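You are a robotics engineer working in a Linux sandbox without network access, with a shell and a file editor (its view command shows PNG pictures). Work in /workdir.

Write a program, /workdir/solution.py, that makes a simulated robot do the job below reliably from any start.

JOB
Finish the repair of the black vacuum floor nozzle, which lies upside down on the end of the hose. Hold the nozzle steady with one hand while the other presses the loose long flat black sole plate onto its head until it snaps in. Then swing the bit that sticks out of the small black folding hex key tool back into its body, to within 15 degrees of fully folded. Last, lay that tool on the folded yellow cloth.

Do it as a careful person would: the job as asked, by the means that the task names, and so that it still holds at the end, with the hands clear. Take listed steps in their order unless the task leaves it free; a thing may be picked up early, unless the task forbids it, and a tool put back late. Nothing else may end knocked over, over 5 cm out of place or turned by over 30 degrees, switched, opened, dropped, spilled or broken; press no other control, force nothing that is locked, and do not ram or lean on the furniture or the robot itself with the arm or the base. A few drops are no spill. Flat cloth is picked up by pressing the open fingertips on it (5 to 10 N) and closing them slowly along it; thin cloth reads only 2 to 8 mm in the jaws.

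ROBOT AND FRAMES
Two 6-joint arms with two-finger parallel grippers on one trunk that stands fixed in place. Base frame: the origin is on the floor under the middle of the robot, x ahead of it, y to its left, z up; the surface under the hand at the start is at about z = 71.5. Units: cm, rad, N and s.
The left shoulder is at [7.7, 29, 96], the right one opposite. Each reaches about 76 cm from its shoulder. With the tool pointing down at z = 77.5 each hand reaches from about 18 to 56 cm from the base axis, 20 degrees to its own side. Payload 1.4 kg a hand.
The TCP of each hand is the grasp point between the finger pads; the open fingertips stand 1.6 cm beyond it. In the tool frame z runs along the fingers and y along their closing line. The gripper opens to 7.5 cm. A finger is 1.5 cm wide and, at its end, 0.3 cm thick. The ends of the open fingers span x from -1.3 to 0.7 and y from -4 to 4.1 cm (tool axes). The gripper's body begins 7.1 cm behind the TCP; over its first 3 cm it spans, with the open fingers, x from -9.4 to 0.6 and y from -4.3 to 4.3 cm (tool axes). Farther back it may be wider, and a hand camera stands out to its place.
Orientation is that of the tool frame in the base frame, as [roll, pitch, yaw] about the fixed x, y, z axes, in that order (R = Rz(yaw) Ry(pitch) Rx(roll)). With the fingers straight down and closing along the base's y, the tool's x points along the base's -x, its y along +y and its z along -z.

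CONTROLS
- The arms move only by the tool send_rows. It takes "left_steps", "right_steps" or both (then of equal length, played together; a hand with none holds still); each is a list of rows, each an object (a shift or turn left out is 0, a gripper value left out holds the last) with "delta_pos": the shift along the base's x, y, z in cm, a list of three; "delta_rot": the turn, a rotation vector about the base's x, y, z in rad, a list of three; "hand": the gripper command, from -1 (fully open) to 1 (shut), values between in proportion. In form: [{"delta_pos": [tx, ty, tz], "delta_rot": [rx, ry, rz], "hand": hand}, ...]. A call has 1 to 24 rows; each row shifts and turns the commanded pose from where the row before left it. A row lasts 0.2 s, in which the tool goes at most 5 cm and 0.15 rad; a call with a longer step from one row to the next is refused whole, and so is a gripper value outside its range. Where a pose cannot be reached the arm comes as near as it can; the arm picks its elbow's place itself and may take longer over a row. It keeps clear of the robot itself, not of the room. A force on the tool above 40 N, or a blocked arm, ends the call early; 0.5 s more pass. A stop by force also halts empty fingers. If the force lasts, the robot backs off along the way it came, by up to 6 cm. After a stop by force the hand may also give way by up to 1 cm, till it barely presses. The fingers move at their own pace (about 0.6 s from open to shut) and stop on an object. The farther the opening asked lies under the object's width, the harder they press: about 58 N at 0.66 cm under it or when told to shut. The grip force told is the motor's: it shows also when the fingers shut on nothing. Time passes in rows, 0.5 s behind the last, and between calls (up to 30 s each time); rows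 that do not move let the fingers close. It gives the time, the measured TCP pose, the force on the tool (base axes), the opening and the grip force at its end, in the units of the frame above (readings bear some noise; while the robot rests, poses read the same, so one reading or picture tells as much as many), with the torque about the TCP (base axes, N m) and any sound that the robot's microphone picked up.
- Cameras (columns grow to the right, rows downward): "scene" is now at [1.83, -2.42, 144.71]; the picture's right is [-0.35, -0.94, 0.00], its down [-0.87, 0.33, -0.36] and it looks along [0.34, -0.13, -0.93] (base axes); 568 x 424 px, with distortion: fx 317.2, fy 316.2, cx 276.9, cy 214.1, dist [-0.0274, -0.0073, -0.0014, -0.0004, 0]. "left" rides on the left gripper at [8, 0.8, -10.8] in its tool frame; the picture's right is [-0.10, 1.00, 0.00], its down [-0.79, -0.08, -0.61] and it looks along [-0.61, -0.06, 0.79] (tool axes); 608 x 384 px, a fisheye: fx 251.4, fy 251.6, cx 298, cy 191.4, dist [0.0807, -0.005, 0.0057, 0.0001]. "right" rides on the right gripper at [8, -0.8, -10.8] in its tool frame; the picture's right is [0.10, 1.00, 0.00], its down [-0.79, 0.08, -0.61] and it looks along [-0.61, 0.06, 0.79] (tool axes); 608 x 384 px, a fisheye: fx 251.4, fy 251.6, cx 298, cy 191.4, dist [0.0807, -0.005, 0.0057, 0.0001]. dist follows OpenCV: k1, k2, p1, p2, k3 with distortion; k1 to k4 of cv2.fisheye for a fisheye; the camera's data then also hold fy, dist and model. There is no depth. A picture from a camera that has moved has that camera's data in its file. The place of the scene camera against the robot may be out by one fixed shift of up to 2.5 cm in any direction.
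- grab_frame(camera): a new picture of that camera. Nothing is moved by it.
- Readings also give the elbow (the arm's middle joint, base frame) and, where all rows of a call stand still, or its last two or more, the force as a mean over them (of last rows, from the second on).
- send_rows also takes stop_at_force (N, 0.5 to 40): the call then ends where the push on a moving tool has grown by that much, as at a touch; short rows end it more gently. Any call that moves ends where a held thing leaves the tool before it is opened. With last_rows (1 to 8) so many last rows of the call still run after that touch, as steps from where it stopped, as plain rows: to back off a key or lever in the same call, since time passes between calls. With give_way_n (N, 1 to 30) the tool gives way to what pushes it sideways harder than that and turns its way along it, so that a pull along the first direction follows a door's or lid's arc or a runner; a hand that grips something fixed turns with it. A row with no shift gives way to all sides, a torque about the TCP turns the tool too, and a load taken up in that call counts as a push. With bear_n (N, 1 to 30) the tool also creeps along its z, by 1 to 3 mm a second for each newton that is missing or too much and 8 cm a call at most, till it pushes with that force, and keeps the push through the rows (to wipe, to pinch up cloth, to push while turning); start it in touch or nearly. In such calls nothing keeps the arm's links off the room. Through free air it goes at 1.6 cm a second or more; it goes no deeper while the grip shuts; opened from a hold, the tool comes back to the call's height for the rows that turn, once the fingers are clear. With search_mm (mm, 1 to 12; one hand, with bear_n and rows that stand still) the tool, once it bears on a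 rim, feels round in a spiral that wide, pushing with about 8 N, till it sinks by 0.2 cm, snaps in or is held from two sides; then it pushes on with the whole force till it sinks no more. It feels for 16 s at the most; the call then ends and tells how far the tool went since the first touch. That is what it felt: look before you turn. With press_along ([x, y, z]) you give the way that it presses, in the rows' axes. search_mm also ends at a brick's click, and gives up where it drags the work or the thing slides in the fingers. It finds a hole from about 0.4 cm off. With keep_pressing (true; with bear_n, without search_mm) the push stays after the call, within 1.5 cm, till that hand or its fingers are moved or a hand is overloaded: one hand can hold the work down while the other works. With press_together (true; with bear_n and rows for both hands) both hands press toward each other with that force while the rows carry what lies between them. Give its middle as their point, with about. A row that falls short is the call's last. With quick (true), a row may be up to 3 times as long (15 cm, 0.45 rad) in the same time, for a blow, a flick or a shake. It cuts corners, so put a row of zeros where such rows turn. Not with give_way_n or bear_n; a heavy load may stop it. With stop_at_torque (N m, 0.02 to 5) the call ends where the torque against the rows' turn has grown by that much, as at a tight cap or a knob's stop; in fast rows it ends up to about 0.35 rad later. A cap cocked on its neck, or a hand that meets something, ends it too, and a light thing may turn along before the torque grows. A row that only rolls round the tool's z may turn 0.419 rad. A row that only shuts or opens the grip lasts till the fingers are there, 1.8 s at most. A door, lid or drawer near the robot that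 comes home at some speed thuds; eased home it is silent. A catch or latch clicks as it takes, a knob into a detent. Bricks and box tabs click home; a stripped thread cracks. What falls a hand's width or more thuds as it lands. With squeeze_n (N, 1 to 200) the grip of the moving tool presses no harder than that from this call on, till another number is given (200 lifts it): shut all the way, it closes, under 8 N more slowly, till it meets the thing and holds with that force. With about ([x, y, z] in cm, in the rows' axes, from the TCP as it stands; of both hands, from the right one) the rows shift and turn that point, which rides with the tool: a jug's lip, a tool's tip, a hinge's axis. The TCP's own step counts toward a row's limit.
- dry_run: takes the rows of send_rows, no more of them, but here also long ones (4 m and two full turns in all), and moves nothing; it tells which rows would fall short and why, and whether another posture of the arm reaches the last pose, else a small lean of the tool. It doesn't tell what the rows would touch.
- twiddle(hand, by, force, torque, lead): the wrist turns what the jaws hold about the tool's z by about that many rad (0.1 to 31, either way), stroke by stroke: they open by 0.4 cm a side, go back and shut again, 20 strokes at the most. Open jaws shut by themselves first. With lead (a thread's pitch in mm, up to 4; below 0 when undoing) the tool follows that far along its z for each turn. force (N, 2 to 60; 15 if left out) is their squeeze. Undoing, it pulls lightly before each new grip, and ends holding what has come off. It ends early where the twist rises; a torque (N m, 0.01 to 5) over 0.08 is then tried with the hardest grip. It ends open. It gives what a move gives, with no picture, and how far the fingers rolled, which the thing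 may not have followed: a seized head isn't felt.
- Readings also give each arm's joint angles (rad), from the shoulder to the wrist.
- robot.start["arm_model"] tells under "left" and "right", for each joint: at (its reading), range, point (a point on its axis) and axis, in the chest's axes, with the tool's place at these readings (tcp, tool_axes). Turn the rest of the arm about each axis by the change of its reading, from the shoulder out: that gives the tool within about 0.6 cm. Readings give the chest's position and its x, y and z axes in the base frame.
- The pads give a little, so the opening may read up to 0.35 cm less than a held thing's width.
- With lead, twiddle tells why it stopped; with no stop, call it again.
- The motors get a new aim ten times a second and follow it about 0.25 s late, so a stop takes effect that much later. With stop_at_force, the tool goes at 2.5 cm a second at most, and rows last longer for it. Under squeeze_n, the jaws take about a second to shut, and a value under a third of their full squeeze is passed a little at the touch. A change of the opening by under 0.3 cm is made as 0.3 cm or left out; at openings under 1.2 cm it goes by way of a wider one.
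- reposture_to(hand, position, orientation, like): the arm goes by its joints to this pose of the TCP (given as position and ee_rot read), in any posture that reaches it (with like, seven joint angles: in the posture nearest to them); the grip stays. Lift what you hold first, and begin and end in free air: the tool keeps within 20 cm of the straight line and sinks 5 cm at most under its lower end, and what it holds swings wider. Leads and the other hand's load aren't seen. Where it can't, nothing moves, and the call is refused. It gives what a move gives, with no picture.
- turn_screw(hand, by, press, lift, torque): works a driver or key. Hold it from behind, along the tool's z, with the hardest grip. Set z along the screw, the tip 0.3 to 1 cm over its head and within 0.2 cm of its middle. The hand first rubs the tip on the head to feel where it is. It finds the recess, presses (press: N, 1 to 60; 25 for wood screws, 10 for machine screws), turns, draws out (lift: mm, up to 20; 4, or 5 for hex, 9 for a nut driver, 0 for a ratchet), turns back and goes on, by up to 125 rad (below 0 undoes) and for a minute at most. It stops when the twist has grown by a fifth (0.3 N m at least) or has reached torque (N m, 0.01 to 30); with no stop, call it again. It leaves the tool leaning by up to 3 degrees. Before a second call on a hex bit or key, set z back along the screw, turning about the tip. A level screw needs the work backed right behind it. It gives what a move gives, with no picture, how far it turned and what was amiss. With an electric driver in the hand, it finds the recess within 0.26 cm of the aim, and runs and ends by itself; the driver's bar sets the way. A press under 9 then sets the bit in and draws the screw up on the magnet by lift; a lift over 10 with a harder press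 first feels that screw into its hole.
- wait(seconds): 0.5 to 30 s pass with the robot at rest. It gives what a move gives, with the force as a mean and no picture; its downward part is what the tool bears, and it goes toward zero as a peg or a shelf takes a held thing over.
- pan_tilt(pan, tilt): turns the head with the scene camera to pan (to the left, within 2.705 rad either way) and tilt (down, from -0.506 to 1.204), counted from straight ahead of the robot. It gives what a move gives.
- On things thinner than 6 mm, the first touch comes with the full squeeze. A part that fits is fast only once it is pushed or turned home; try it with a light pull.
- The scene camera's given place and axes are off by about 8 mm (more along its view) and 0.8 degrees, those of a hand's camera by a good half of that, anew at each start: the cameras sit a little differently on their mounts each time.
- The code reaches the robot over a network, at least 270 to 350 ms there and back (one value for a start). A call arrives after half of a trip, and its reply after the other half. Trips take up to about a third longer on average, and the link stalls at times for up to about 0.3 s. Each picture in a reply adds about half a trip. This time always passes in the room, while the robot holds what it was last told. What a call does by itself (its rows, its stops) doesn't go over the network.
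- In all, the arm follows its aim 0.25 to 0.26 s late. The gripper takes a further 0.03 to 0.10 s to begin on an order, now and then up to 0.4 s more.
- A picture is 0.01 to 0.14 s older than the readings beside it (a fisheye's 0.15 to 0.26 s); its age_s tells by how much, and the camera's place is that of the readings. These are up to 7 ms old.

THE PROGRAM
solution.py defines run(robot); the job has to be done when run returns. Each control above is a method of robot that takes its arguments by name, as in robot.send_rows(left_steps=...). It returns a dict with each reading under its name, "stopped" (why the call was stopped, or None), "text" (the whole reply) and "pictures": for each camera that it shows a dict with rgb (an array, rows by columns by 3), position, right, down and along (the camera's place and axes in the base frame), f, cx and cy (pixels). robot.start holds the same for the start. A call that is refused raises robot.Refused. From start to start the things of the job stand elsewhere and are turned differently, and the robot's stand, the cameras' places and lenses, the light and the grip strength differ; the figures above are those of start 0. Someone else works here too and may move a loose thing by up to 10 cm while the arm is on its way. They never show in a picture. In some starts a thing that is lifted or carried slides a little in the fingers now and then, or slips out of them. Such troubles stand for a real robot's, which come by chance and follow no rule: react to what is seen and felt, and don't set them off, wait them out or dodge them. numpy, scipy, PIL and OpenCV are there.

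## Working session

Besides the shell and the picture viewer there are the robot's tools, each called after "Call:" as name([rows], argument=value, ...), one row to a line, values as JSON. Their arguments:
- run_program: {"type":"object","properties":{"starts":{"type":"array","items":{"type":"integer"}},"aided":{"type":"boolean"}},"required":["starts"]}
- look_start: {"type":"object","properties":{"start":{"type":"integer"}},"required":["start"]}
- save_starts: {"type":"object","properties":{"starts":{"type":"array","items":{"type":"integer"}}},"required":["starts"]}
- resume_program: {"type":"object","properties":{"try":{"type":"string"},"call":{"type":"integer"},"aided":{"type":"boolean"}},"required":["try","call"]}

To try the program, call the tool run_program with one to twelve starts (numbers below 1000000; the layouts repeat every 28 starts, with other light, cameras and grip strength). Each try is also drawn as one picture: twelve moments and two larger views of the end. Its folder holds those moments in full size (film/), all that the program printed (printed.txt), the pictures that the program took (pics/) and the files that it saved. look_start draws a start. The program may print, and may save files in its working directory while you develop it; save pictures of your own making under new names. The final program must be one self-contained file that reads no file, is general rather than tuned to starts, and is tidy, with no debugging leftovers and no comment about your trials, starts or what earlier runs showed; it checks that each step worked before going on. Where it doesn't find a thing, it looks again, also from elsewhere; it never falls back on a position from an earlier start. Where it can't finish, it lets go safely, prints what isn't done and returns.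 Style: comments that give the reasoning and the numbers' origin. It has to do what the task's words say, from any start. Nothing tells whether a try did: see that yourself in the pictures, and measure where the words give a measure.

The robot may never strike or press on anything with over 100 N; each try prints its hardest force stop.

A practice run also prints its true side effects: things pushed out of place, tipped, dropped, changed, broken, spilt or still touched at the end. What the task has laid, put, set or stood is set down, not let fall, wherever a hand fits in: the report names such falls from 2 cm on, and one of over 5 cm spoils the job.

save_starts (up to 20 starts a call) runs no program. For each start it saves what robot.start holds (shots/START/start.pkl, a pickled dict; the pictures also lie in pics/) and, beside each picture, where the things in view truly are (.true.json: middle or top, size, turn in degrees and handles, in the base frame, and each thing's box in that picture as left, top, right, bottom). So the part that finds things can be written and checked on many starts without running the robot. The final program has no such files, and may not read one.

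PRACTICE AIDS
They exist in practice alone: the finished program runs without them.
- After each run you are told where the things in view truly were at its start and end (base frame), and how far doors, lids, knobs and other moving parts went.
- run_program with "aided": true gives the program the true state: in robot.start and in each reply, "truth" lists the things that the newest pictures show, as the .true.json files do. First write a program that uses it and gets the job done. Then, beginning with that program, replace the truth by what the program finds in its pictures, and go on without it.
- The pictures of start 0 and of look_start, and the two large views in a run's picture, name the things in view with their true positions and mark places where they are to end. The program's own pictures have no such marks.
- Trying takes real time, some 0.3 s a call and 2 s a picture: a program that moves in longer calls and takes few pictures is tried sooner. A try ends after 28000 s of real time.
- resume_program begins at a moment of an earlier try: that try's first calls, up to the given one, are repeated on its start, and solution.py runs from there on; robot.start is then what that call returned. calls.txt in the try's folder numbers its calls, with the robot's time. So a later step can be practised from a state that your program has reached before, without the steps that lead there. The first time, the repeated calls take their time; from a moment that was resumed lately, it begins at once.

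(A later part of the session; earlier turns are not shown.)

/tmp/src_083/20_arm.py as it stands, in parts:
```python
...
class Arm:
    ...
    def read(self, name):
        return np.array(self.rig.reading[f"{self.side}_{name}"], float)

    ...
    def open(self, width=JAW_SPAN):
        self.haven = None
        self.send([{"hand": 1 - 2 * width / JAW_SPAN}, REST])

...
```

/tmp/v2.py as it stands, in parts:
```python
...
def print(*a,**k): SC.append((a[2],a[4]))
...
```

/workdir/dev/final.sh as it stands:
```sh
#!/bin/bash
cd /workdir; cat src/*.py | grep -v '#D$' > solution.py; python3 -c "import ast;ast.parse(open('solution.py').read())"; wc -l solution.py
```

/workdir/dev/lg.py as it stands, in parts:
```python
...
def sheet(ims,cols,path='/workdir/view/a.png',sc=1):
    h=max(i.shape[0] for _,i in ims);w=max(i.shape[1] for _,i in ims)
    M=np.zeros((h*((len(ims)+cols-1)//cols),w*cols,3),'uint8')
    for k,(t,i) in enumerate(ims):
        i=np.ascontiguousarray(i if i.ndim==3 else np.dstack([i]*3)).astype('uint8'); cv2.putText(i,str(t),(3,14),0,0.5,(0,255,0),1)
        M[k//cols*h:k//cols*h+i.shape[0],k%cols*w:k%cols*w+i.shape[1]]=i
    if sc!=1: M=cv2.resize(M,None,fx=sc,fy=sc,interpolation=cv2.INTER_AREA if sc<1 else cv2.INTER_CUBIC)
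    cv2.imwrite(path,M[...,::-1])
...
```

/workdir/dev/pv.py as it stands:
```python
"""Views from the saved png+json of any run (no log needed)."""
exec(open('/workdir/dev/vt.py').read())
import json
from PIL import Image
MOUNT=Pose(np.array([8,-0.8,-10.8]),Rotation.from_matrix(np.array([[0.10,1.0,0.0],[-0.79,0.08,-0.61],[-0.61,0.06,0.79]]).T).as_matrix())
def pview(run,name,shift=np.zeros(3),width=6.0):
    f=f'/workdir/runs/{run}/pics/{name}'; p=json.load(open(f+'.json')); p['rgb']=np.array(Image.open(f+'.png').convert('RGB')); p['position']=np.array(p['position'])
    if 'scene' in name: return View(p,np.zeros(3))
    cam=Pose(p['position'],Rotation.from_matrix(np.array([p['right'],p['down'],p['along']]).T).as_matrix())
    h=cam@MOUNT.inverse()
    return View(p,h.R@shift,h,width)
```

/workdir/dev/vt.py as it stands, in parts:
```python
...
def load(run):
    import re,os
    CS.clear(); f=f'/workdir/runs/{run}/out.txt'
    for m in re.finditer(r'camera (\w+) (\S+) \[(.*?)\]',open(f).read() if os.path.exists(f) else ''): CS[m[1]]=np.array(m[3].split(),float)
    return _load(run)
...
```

Call:
resume_program(try="083_start71072", call=162, aided=true)

```text
start 71072: the program ran to its end; ended at 692 s after 256 calls; force stops 0; side effects: none; picture: runs/085_start71072/film.png
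truly, at the start (base frame, cm): vacuum floor nozzle middle [35.5, -1.5, 73.5], turned 150.0 degrees; nozzle head middle [38.4, 7.6, 72.8], turned to 0.0 degrees (shut -14.0, open 14.0); fold-out cross-head bit middle [51.8, -1.5, 72.5], turned to 178.0 degrees (shut 0.0, open 180.0); folding hex key tool middle [51.6, -6.8, 72.6], turned 0.0 degrees; folded cleaning cloth middle [50.0, -24.0, 72.5], turned -90.0 degrees; vacuum hose handle middle [33.4, -19.9, 73.4], turned 150.0 degrees; near nozzle wheel middle [32.9, 2.7, 74.4], turned to 0.0 degrees (shut 0.0, open 360.0); nozzle sole plate middle [39.0, 20.1, 72.0], turned -90.0 degrees; far nozzle wheel middle [41.7, 1.0, 74.4], turned to 0.0 degrees (shut 0.0, open 360.0); six millimetre hex key middle [52.2, -8.9, 72.7], turned to 0.0 degrees (shut 0.0, open 180.0); hand vacuum switch middle [58.9, 25.0, 86.4], turned to -11.0 degrees (shut -11.0, open 11.0); hand vacuum dust cup middle [50.4, 25.8, 76.8], turned -95.0 degrees; dust cup release button middle [58.8, 22.4, 82.6], slid to -0.0 (shut 0.0, open 0.3); fan speed knob middle [53.0, 39.4, 97.5], turned to 0.0 degrees (shut 0.0, open 100.0); clear-handled screwdriver middle [46.8, 31.1, 72.0], turned -99.0 degrees; steel parts dish middle [65.0, -32.5, 72.3], turned -86.0 degrees
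truly, at the end (base frame, cm): vacuum floor nozzle middle [35.5, -1.5, 73.5], turned 150.0 degrees; nozzle head middle [38.3, 7.6, 72.8], turned to -0.0 degrees (shut -14.0, open 14.0); folding hex key tool middle [50.2, -24.5, 74.6], turned -87.0 degrees; folded cleaning cloth middle [50.0, -24.0, 72.5], turned -90.0 degrees; fan speed knob middle [53.0, 39.4, 97.5], turned to 0.0 degrees (shut 0.0, open 100.0); fan front grille middle [54.5, 45.2, 87.0], turned -91.0 degrees; black dusting brush attachment middle [43.2, 49.9, 73.4], turned -86.0 degrees; clear-handled screwdriver middle [46.8, 31.1, 72.0], turned -99.0 degrees; black-handled paint brush middle [46.0, 43.7, 72.1], turned -89.0 degrees; vacuum hose handle middle [33.4, -19.9, 73.4], turned 150.0 degrees; fan rotor middle [58.7, 45.2, 87.0], turned to -0.0 degrees (shut 0.0, open 360.0); six millimetre hex key middle [48.2, -25.2, 74.6], turned to 1.2 degrees (shut 0.0, open 180.0); five millimetre hex key middle [48.1, -24.3, 74.6], turned to 0.7 degrees (shut 0.0, open 180.0); four millimetre hex key middle [48.1, -23.6, 74.6], turned to 1.1 degrees (shut 0.0, open 180.0); yellow desk fan middle [60.2, 45.1, 86.2], turned -91.0 degrees; hand vacuum dust cup middle [50.4, 25.8, 76.8], turned -95.0 degrees
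truly, parts that move: nozzle head turns from -14 (shut) to 14 (open) degrees: 0 at the start, -0.1 to 0 on the way, -0 at the end; fold-out cross-head bit turns from 0 (shut) to 180 (open) degrees: 178 at the start, 12.7 to 178 on the way, 12.9 at the end; near nozzle wheel turns from 0 (shut) to 360 (open) degrees: 0 at the start, 0 to 0 on the way, 0 at the end; far nozzle wheel turns from 0 (shut) to 360 (open) degrees: 0 at the start, 0 to 0 on the way, 0 at the end; six millimetre hex key turns from 0 (shut) to 180 (open) degrees: 0 at the start, 0 to 1.2 on the way, 1.2 at the end; hand vacuum switch turns from -11 (shut) to 11 (open) degrees: -11 at the start, -11 to -11 on the way, -11 at the end; dust cup release button slides from 0 (shut) to 3 (open) mm: -0 at the start, -0 to -0 on the way, -0 at the end; fan speed knob turns from 0 (shut) to 100 (open) degrees: 0 at the start, 0 to 0 on the way, 0 at the end
folding the bit: stopped in row 5 (right hand): the held thing left the tool; the commanded pose is now the measured one
folding the bit: stopped in row 5 (right hand): the held thing left the tool; the commanded pose is now the measured one
laying the tool on the cloth: stopped in row 5 (right hand): the held thing left the tool; the commanded pose is now the measured one
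Done: the sole plate is snapped in, and the folded tool lies on the cloth.
```

```bash
cd /workdir && grep -vE "^   (hold|bit)" runs/085_start71072/out.txt | cut -c1-190; cat dev/ends.py
```

```text
camera right 0.58 [-0.06 -0.34  0.18]
12 scene hex key tool 0.89 [46.22 -5.37 72.28] 112.4 tw [-0.  0.  0.] err [-0.94  0.94 -0.32] 0.4
18 tool hex key tool 0.81 [46.08 -5.88 72.45] 117.7 tw [ 0.  -1.2 -0. ] err [-0.52  0.62 -0.15] 5.7
   spot [45.08 -6.88 72.45] -63 -94 [ 5.52 14.64  1.21 45.39] 0
29 near hex key tool 0.63 [44.53 -5.73 72.79] -62.4 tw [ 1.1 -1.3  0. ] err [-1.24 -0.76  0.19] 5.6
   felt [-0.06 -0.2   0.06] [-0.1 -0.8  4. ]
44 !! ['rise', 'carry_tool'] None stopped in row 5 (right hand): the held thing left the tool; the commanded pose is now the measured one
folding the bit: stopped in row 5 (right hand): the held thing left the tool; the commanded pose is now the measured one
50 scene hex key tool 0.92 [44.13 -5.62 72.26] 99.9 tw [-0.  0. -0.] err [-1.05  0.77 -0.34] -2.1
56 tool hex key tool 0.77 [44.08 -6.36 72.5 ] 108.4 tw [ 0.1 -0.   0. ] err [-0.33  0.56 -0.1 ] 6.4
59 tool hex key tool 0.77 [44.03 -6.38 72.57] -73.0 tw [-0.5  1.1 -0. ] err [-0.32  0.51 -0.03] 5.0
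62 tool hex key tool 0.70 [43.47 -6.31 72.38] -73.3 tw [-0.3  1.4 -0. ] err [-0.5  -0.03 -0.22] 4.7
65 tool hex key tool 0.69 [44.14 -5.71 72.63] -73.3 tw [-0.7  2.  -0. ] err [-0.95  0.76  0.03] 4.7
   spot [45.14 -6.71 72.63] -67 -98 [ 5.4  14.03  1.26 45.54] 0
74 near hex key tool 0.62 [42.29 -5.52 72.88] -72.2 tw [-0.4  0.7 -0.1] err [-1.52 -1.02  0.28] 5.8
   felt [ 0.01 -0.43 -0.05] [0.1 0.1 5.5]
83 !! ['rise', 'carry_tool'] None stopped in row 5 (right hand): the held thing left the tool; the commanded pose is now the measured one
folding the bit: stopped in row 5 (right hand): the held thing left the tool; the commanded pose is now the measured one
89 scene hex key tool 0.83 [42.28 -6.21 72.3 ] 100.9 tw [-0.  0. -0.] err [-1.17  0.74 -0.3 ] -1.1
95 tool hex key tool 0.73 [42.3  -6.83 72.56] 107.1 tw [-0.3 -1.  -0. ] err [-0.55  0.63 -0.04] 5.1
   spot [45.3  -6.83 72.56] -63 -94 [ 5.75 14.52  1.39 45.61] 0
104 near hex key tool 0.62 [40.65 -6.34 72.84] -72.4 tw [ 0.8 -0.1 -0. ] err [-1.38 -0.88  0.24] 5.6
   felt [-0.09 -0.32 -0.06] [0.2 0.3 5.1]
121 setdown TRUE bit 169.3 ([46.1, -7.8, 72.8], -159.0, 2)
128 tool hex key tool 0.82 [46.8  -7.12 72.62] 115.9 tw [-0.7 -0.6 -0. ] err [-0.39  0.9   0.02] 4.9
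131 tool hex key tool 0.82 [46.87 -7.51 72.46] 116.8 tw [-0.5 -0.2 -0. ] err [ 0.    0.82 -0.14] 5.8
134 tool hex key tool 0.69 [46.23 -7.39 72.32] -64.4 tw [ 0.7  0.7 -0.1] err [-0.34  0.27 -0.28] 4.6
137 tool hex key tool 0.75 [46.83 -6.7  72.54] -64.6 tw [ 0.3  1.8 -0.1] err [-0.77  1.08 -0.06] 4.4
   spot [44.83 -6.7  72.54] -67 -98 [ 5.55 13.78  1.2  45.28] 0
149 near hex key tool 0.69 [45.01 -6.9  72.79] -64.0 tw [ 1.4 -1.2 -0.1] err [-1.23 -0.69  0.19] 5.0
   felt [-0.26  0.17  0.11] [-0.2  0.2  3.6]
168 high TRUE bit 170.2 ([44.8, -8.6, 79.9], -162.0, 2)
169 pitched TRUE bit 170.2 ([44.6, -5.8, 80.9], -159.0, 83)
171 start TRUE bit 170.2 ([44.9, -5.6, 80.3], -160.0, 86)
   tip [ 0.02 -0.14  0.21] [-0.7  0.7  6. ] [-0.69 -0.8  -3.  ]
173 flat TRUE bit 170.2 ([45.5, -7.9, 72.7], -163.0, 3)
176 released TRUE bit 170.2 ([45.5, -7.8, 72.6], -163.0, 1)
180 tool hex key tool 0.84 [46.31 -7.08 72.5 ] 114.7 tw [-1.1 -1.  -0.1] err [-0.45  0.99 -0.1 ] 7.7
183 near hex key tool 0.72 [45.93 -7.43 72.36] -66.3 tw [ 0.3  1.8 -0. ] err [-0.23  0.52 -0.24] 6.7
   bridge [-0.12 -0.21  0.15] [ 0.5  1.5 15.1]
189 fingertip TRUE bit 12.7 ([45.5, -7.9, 72.6], -163.0, 1)
195 scene cloth 0.88 [ 50.  -23.   73.5] 0.0 tw [0. 0. 0.] err [-1.  0.  0.] -90.0
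197 scene hex key tool 0.80 [45.92 -6.45 72.34] 108.1 tw [-0.  0.  0.] err [-1.17  0.79 -0.26] 1.1
203 tool hex key tool 0.80 [45.84 -6.83 72.52] -66.8 tw [ 0.4  3.  -0. ] err [-0.83  0.6  -0.08] 6.2
206 near hex key tool 0.63 [44.3  -6.65 72.82] -66.8 tw [ 1.1  2.  -0. ] err [-1.45 -0.81  0.22] 6.2
   felt [-0.1  -0.18 -0.06] [-0.9 -0.5  6.3]
214 !! ['rise', 'carry_tool'] None stopped in row 5 (right hand): the held thing left the tool; the commanded pose is now the measured one
laying the tool on the cloth: stopped in row 5 (right hand): the held thing left the tool; the commanded pose is now the measured one
220 scene cloth 0.88 [ 50.  -23.   73.5] 0.0 tw [0. 0. 0.] err [-1.  0.  0.] -90.0
222 scene hex key tool 0.87 [44.55 -7.21 72.38] 108.9 tw [-0.  0.  0.] err [-1.1   0.81 -0.22] 1.9
228 tool hex key tool 0.82 [44.68 -7.82 72.35] 115.1 tw [-0.  -0.9  0. ] err [-0.48  0.75 -0.25] 8.1
231 near hex key tool 0.68 [43.11 -7.75 72.77] -66.8 tw [ 0.5 -0.2  0.2] err [-1.01 -0.72  0.17] 6.2
   felt [-0.06 -0.45 -0.03] [-4.  -3.2  6.7]
244 cloth cloth 0.44 [ 50.5 -24.5  73.5] 10.0 tw [-0.1 -0.5  0.2] err [0.5 0.5 0. ] -80.0
247 setdown TRUE bit 12.8 ([50.2, -24.5, 74.5], -87.0, 3)
254 tool hex key tool 0.79 [ 50.51 -24.49  75.1 ] 9.8 tw [ 1.1 -0.8  0.2] err [ 0.31 -0.    0.5 ] 6.8
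Done: the sole plate is snapped in, and the folded tool lies on the cloth.
"""python3 dev/ends.py NNN : last scene picture cropped about nozzle and cloth, and last left-hand picture"""
import sys,glob,json,cv2,numpy as np
sys.path.insert(0,'/workdir')
tiles=[]
for d in sorted(glob.glob(f'/workdir/runs/{sys.argv[1]}_start*')):
    f=sorted(glob.glob(d+'/film/*.png'))[-1]; im=cv2.imread(f)
    hsv=cv2.cvtColor(im,cv2.COLOR_BGR2HSV); m=((hsv[...,0]>20)&(hsv[...,0]<35)&(hsv[...,1]>130)&(hsv[...,2]>90)).astype(np.uint8)
    m[:im.shape[0]//3]=0
    n,l,st,c=cv2.connectedComponentsWithStats(m); k=1+st[1:,4].argmax(); x,y=c[k].astype(int)
    x0,y0=max(x-185,0),max(y-85,0); crop=im[y0:y0+130,x0:x0+240]
    crop=cv2.resize(crop,(480,260),interpolation=cv2.INTER_CUBIC); crop=(255*(crop/255)**0.65).astype(np.uint8)
    cv2.putText(crop,d.split('start')[1],(5,20),0,0.6,(255,255,255),2); tiles.append(crop)
while len(tiles)%3: tiles.append(tiles[0]*0)
cv2.imwrite('/workdir/view/a.png',np.vstack([np.hstack(tiles[i:i+3]) for i in range(0,len(tiles),3)]))
```

View /workdir/runs/085_start71072/film.png

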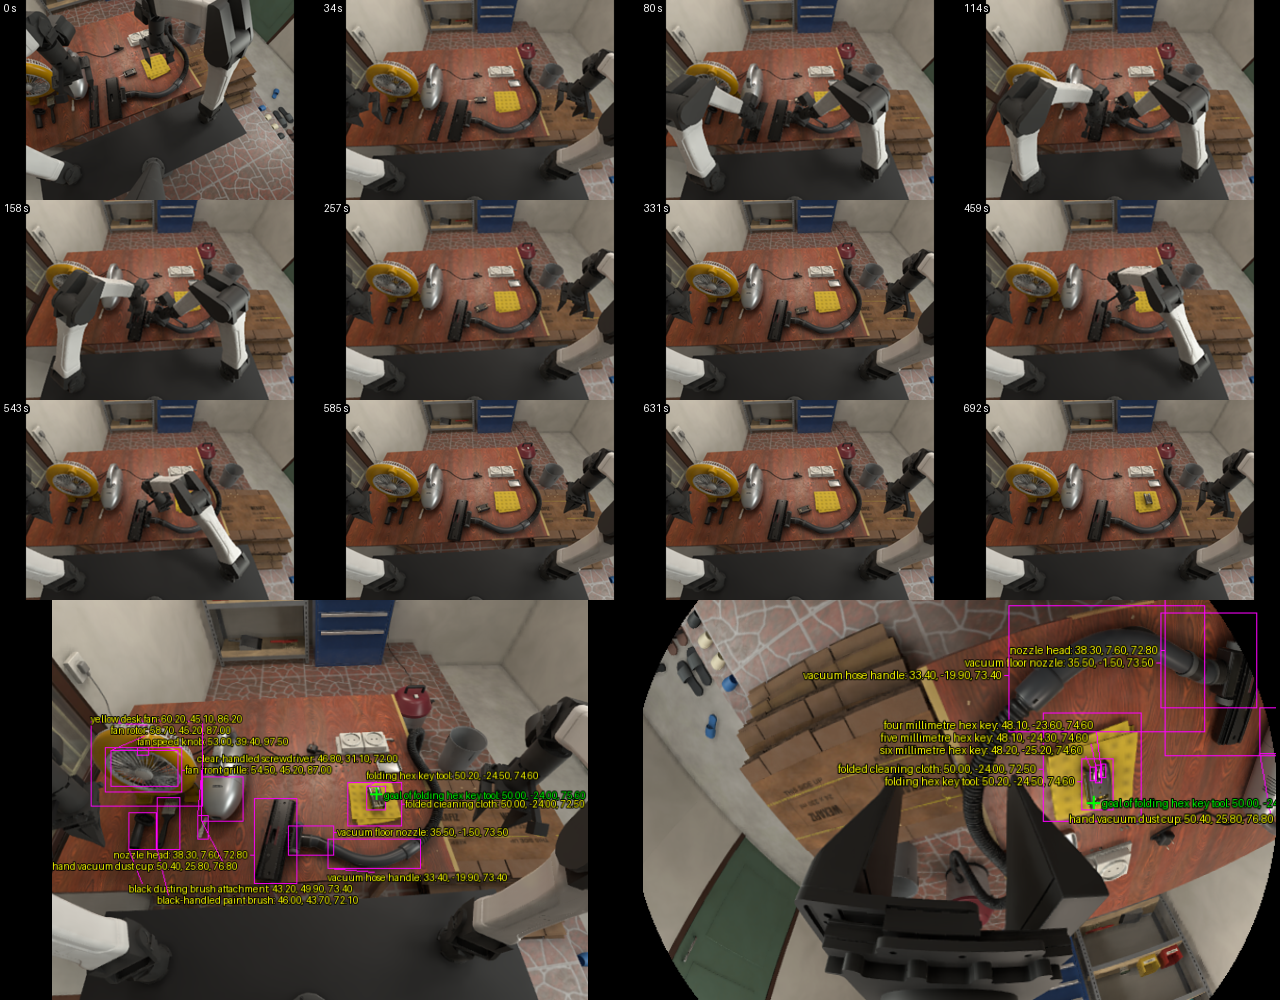

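```bash
cd /workdir && cat > /tmp/t7.py <<'EOF'
exec(open('/workdir/dev/pv.py').read())
L=load('085_start71072'); ims=[]
for i,(t,c,k,o) in enumerate(L):
    if c=='grab_frame' and t.startswith('carry_tool'):
        p=L[i-1][3]; nxt=L[i+1][3]
        lab='%d w%.2f f%.0f %s'%(i,p['right_width'],p['right_grasp_force'],'SLIP' if nxt.get('stopped') else 'held')
        print(lab,np.array(p['right_position']),np.array(nxt['right_position']),nxt['right_width'])
        ims.append((lab,cv2.resize(gam(o['pictures']['right']['rgb'],0.65)[60:280,170:430],None,fx=1.8,fy=1.8)))
sheet(ims,3)
EOF
python3 /tmp/t7.py
```

```text
43 w4.06 f57 SLIP [43.8  -5.24 73.3 ] [43.33 -5.81 76.45] 0.32
82 w4.06 f57 SLIP [41.48 -5.84 73.27] [41.26 -6.17 77.09] 0.1
110 w4.06 f57 held [40.38 -6.29 73.28] [39.81 -6.79 76.62] 4.06
161 w4.06 f57 held [44.63 -6.04 73.36] [44.05 -6.5  76.33] 4.06Traceback (most recent call last):
  File "/tmp/t7.py", line 6, in <module>
    lab='%d w%.2f f%.0f %s'%(i,p['right_width'],p['right_grasp_force'],'SLIP' if nxt.get('stopped') else 'held')
                               ~^^^^^^^^^^^^^^^
KeyError: 'right_width'
```

View /workdir/view/a.png

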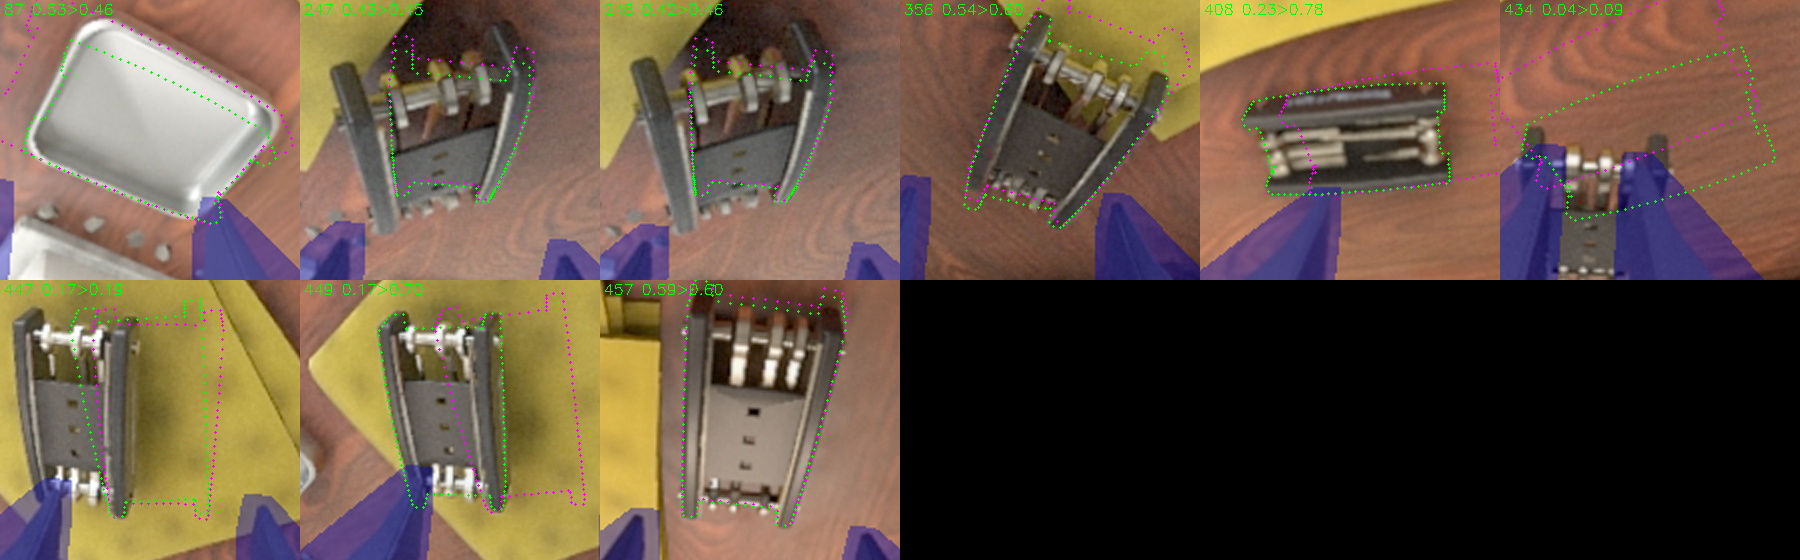

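```bash
cd /workdir && sed -i "s/t.startswith('carry_tool'):/t.startswith('carry_tool') and 'right_width' in L[i-1][3]:/" /tmp/t7.py && python3 /tmp/t7.py
```

```text
43 w4.06 f57 SLIP [43.8  -5.24 73.3 ] [43.33 -5.81 76.45] 0.32
82 w4.06 f57 SLIP [41.48 -5.84 73.27] [41.26 -6.17 77.09] 0.1
110 w4.06 f57 held [40.38 -6.29 73.28] [39.81 -6.79 76.62] 4.06
161 w4.06 f57 held [44.63 -6.04 73.36] [44.05 -6.5  76.33] 4.06
```

View /workdir/view/a.png

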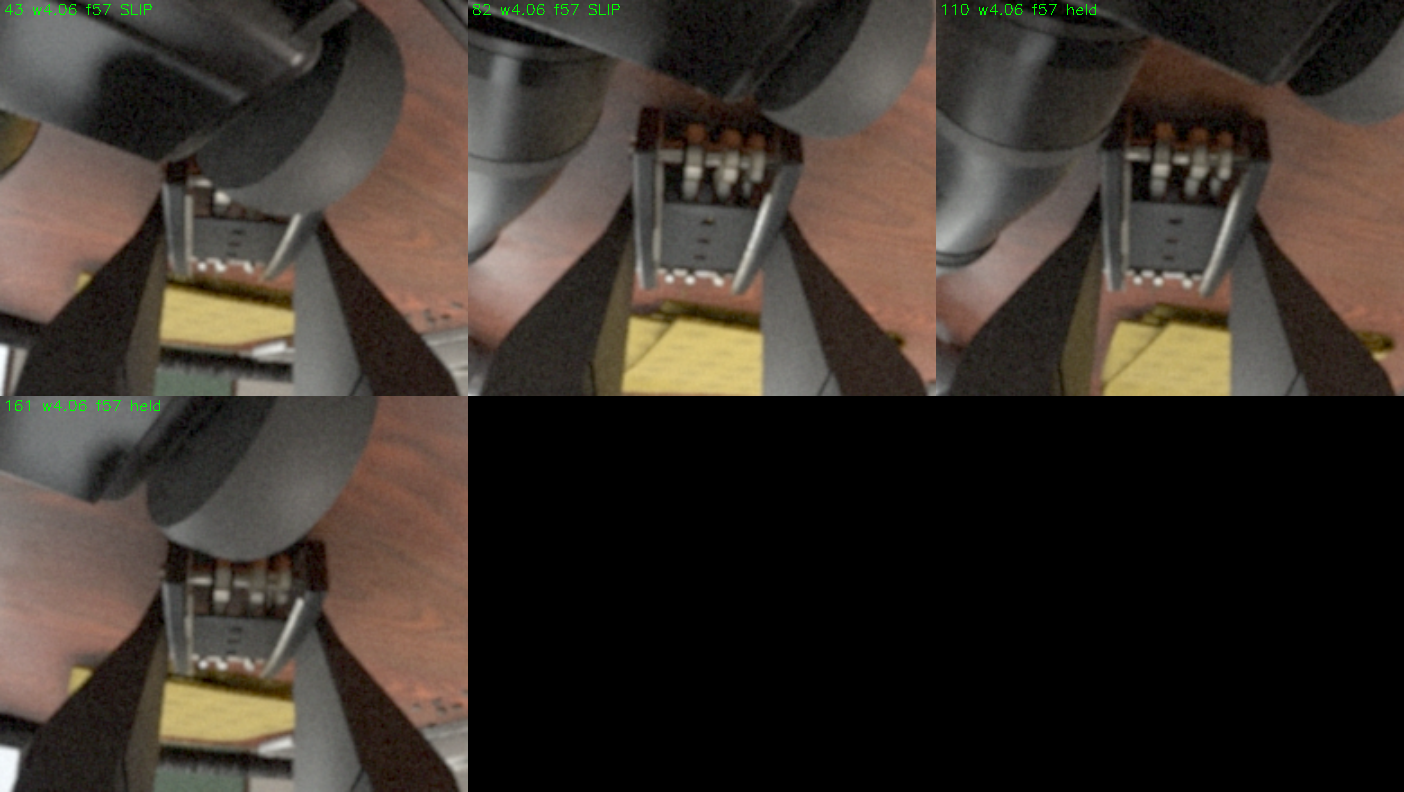

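```bash
cd /workdir && dev/final.sh && cp solution.py /tmp/final_086.py && md5sum solution.py && diff /tmp/final_081.py solution.py; awk 'length>120' solution.py | wc -l; grep -nE "#D|open\(['\"]|pickle|truth|note\(" solution.py; python3 -m pyflakes solution.py 2>&1 | head
```

```text
1441 solution.py
d3f1c5d81087b221154c313f284e531a  solution.py
849c849,851
<     Of several fits, one that changes the height counts less: a true one does so by 0.7 at most, a false one by 1 to 3.
---
>     As the hand turns, its readings' errors shift them by up to 1.5 cm, and from close by a fit pulls in 1 cm only.
>     So more fits begin that far to each side, but these must be clearly better to count. A fit that changes
>     the height counts less too: a true one does so by 0.7 at most, a false one by 1 to 3.
851,853c853,859
<     guesses, last = [(shape, sighting.pose) for shape, sighting in things], things[0][1]
<     found = max((view.fit(guesses, last.twist, spread=spread) for spread in spreads),
<                 key=lambda found: found[0].score - 0.1 * abs(found[0].pose.p[2] - last.pose.p[2]))
---
>     last, fits = things[0][1], []
>     for aside, spread in product([(0, 0, 0), (0, 1.5, 0), (0, -1.5, 0), (1.5, 0, 0), (-1.5, 0, 0)], spreads):
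>         guesses = [(shape, sighting.pose.shifted(last.pose.R @ aside)) for shape, sighting in things]
>         found = view.fit(guesses, last.twist, spread=spread)
>         doubt = np.linalg.norm(aside) + abs(found[0].pose.p[2] - last.pose.p[2])
>         fits.append((found[0].score - 0.1 * doubt, found))
>     _, found = max(fits, key=lambda fit: fit[0])
0
python3.13: No module named pyflakes
```

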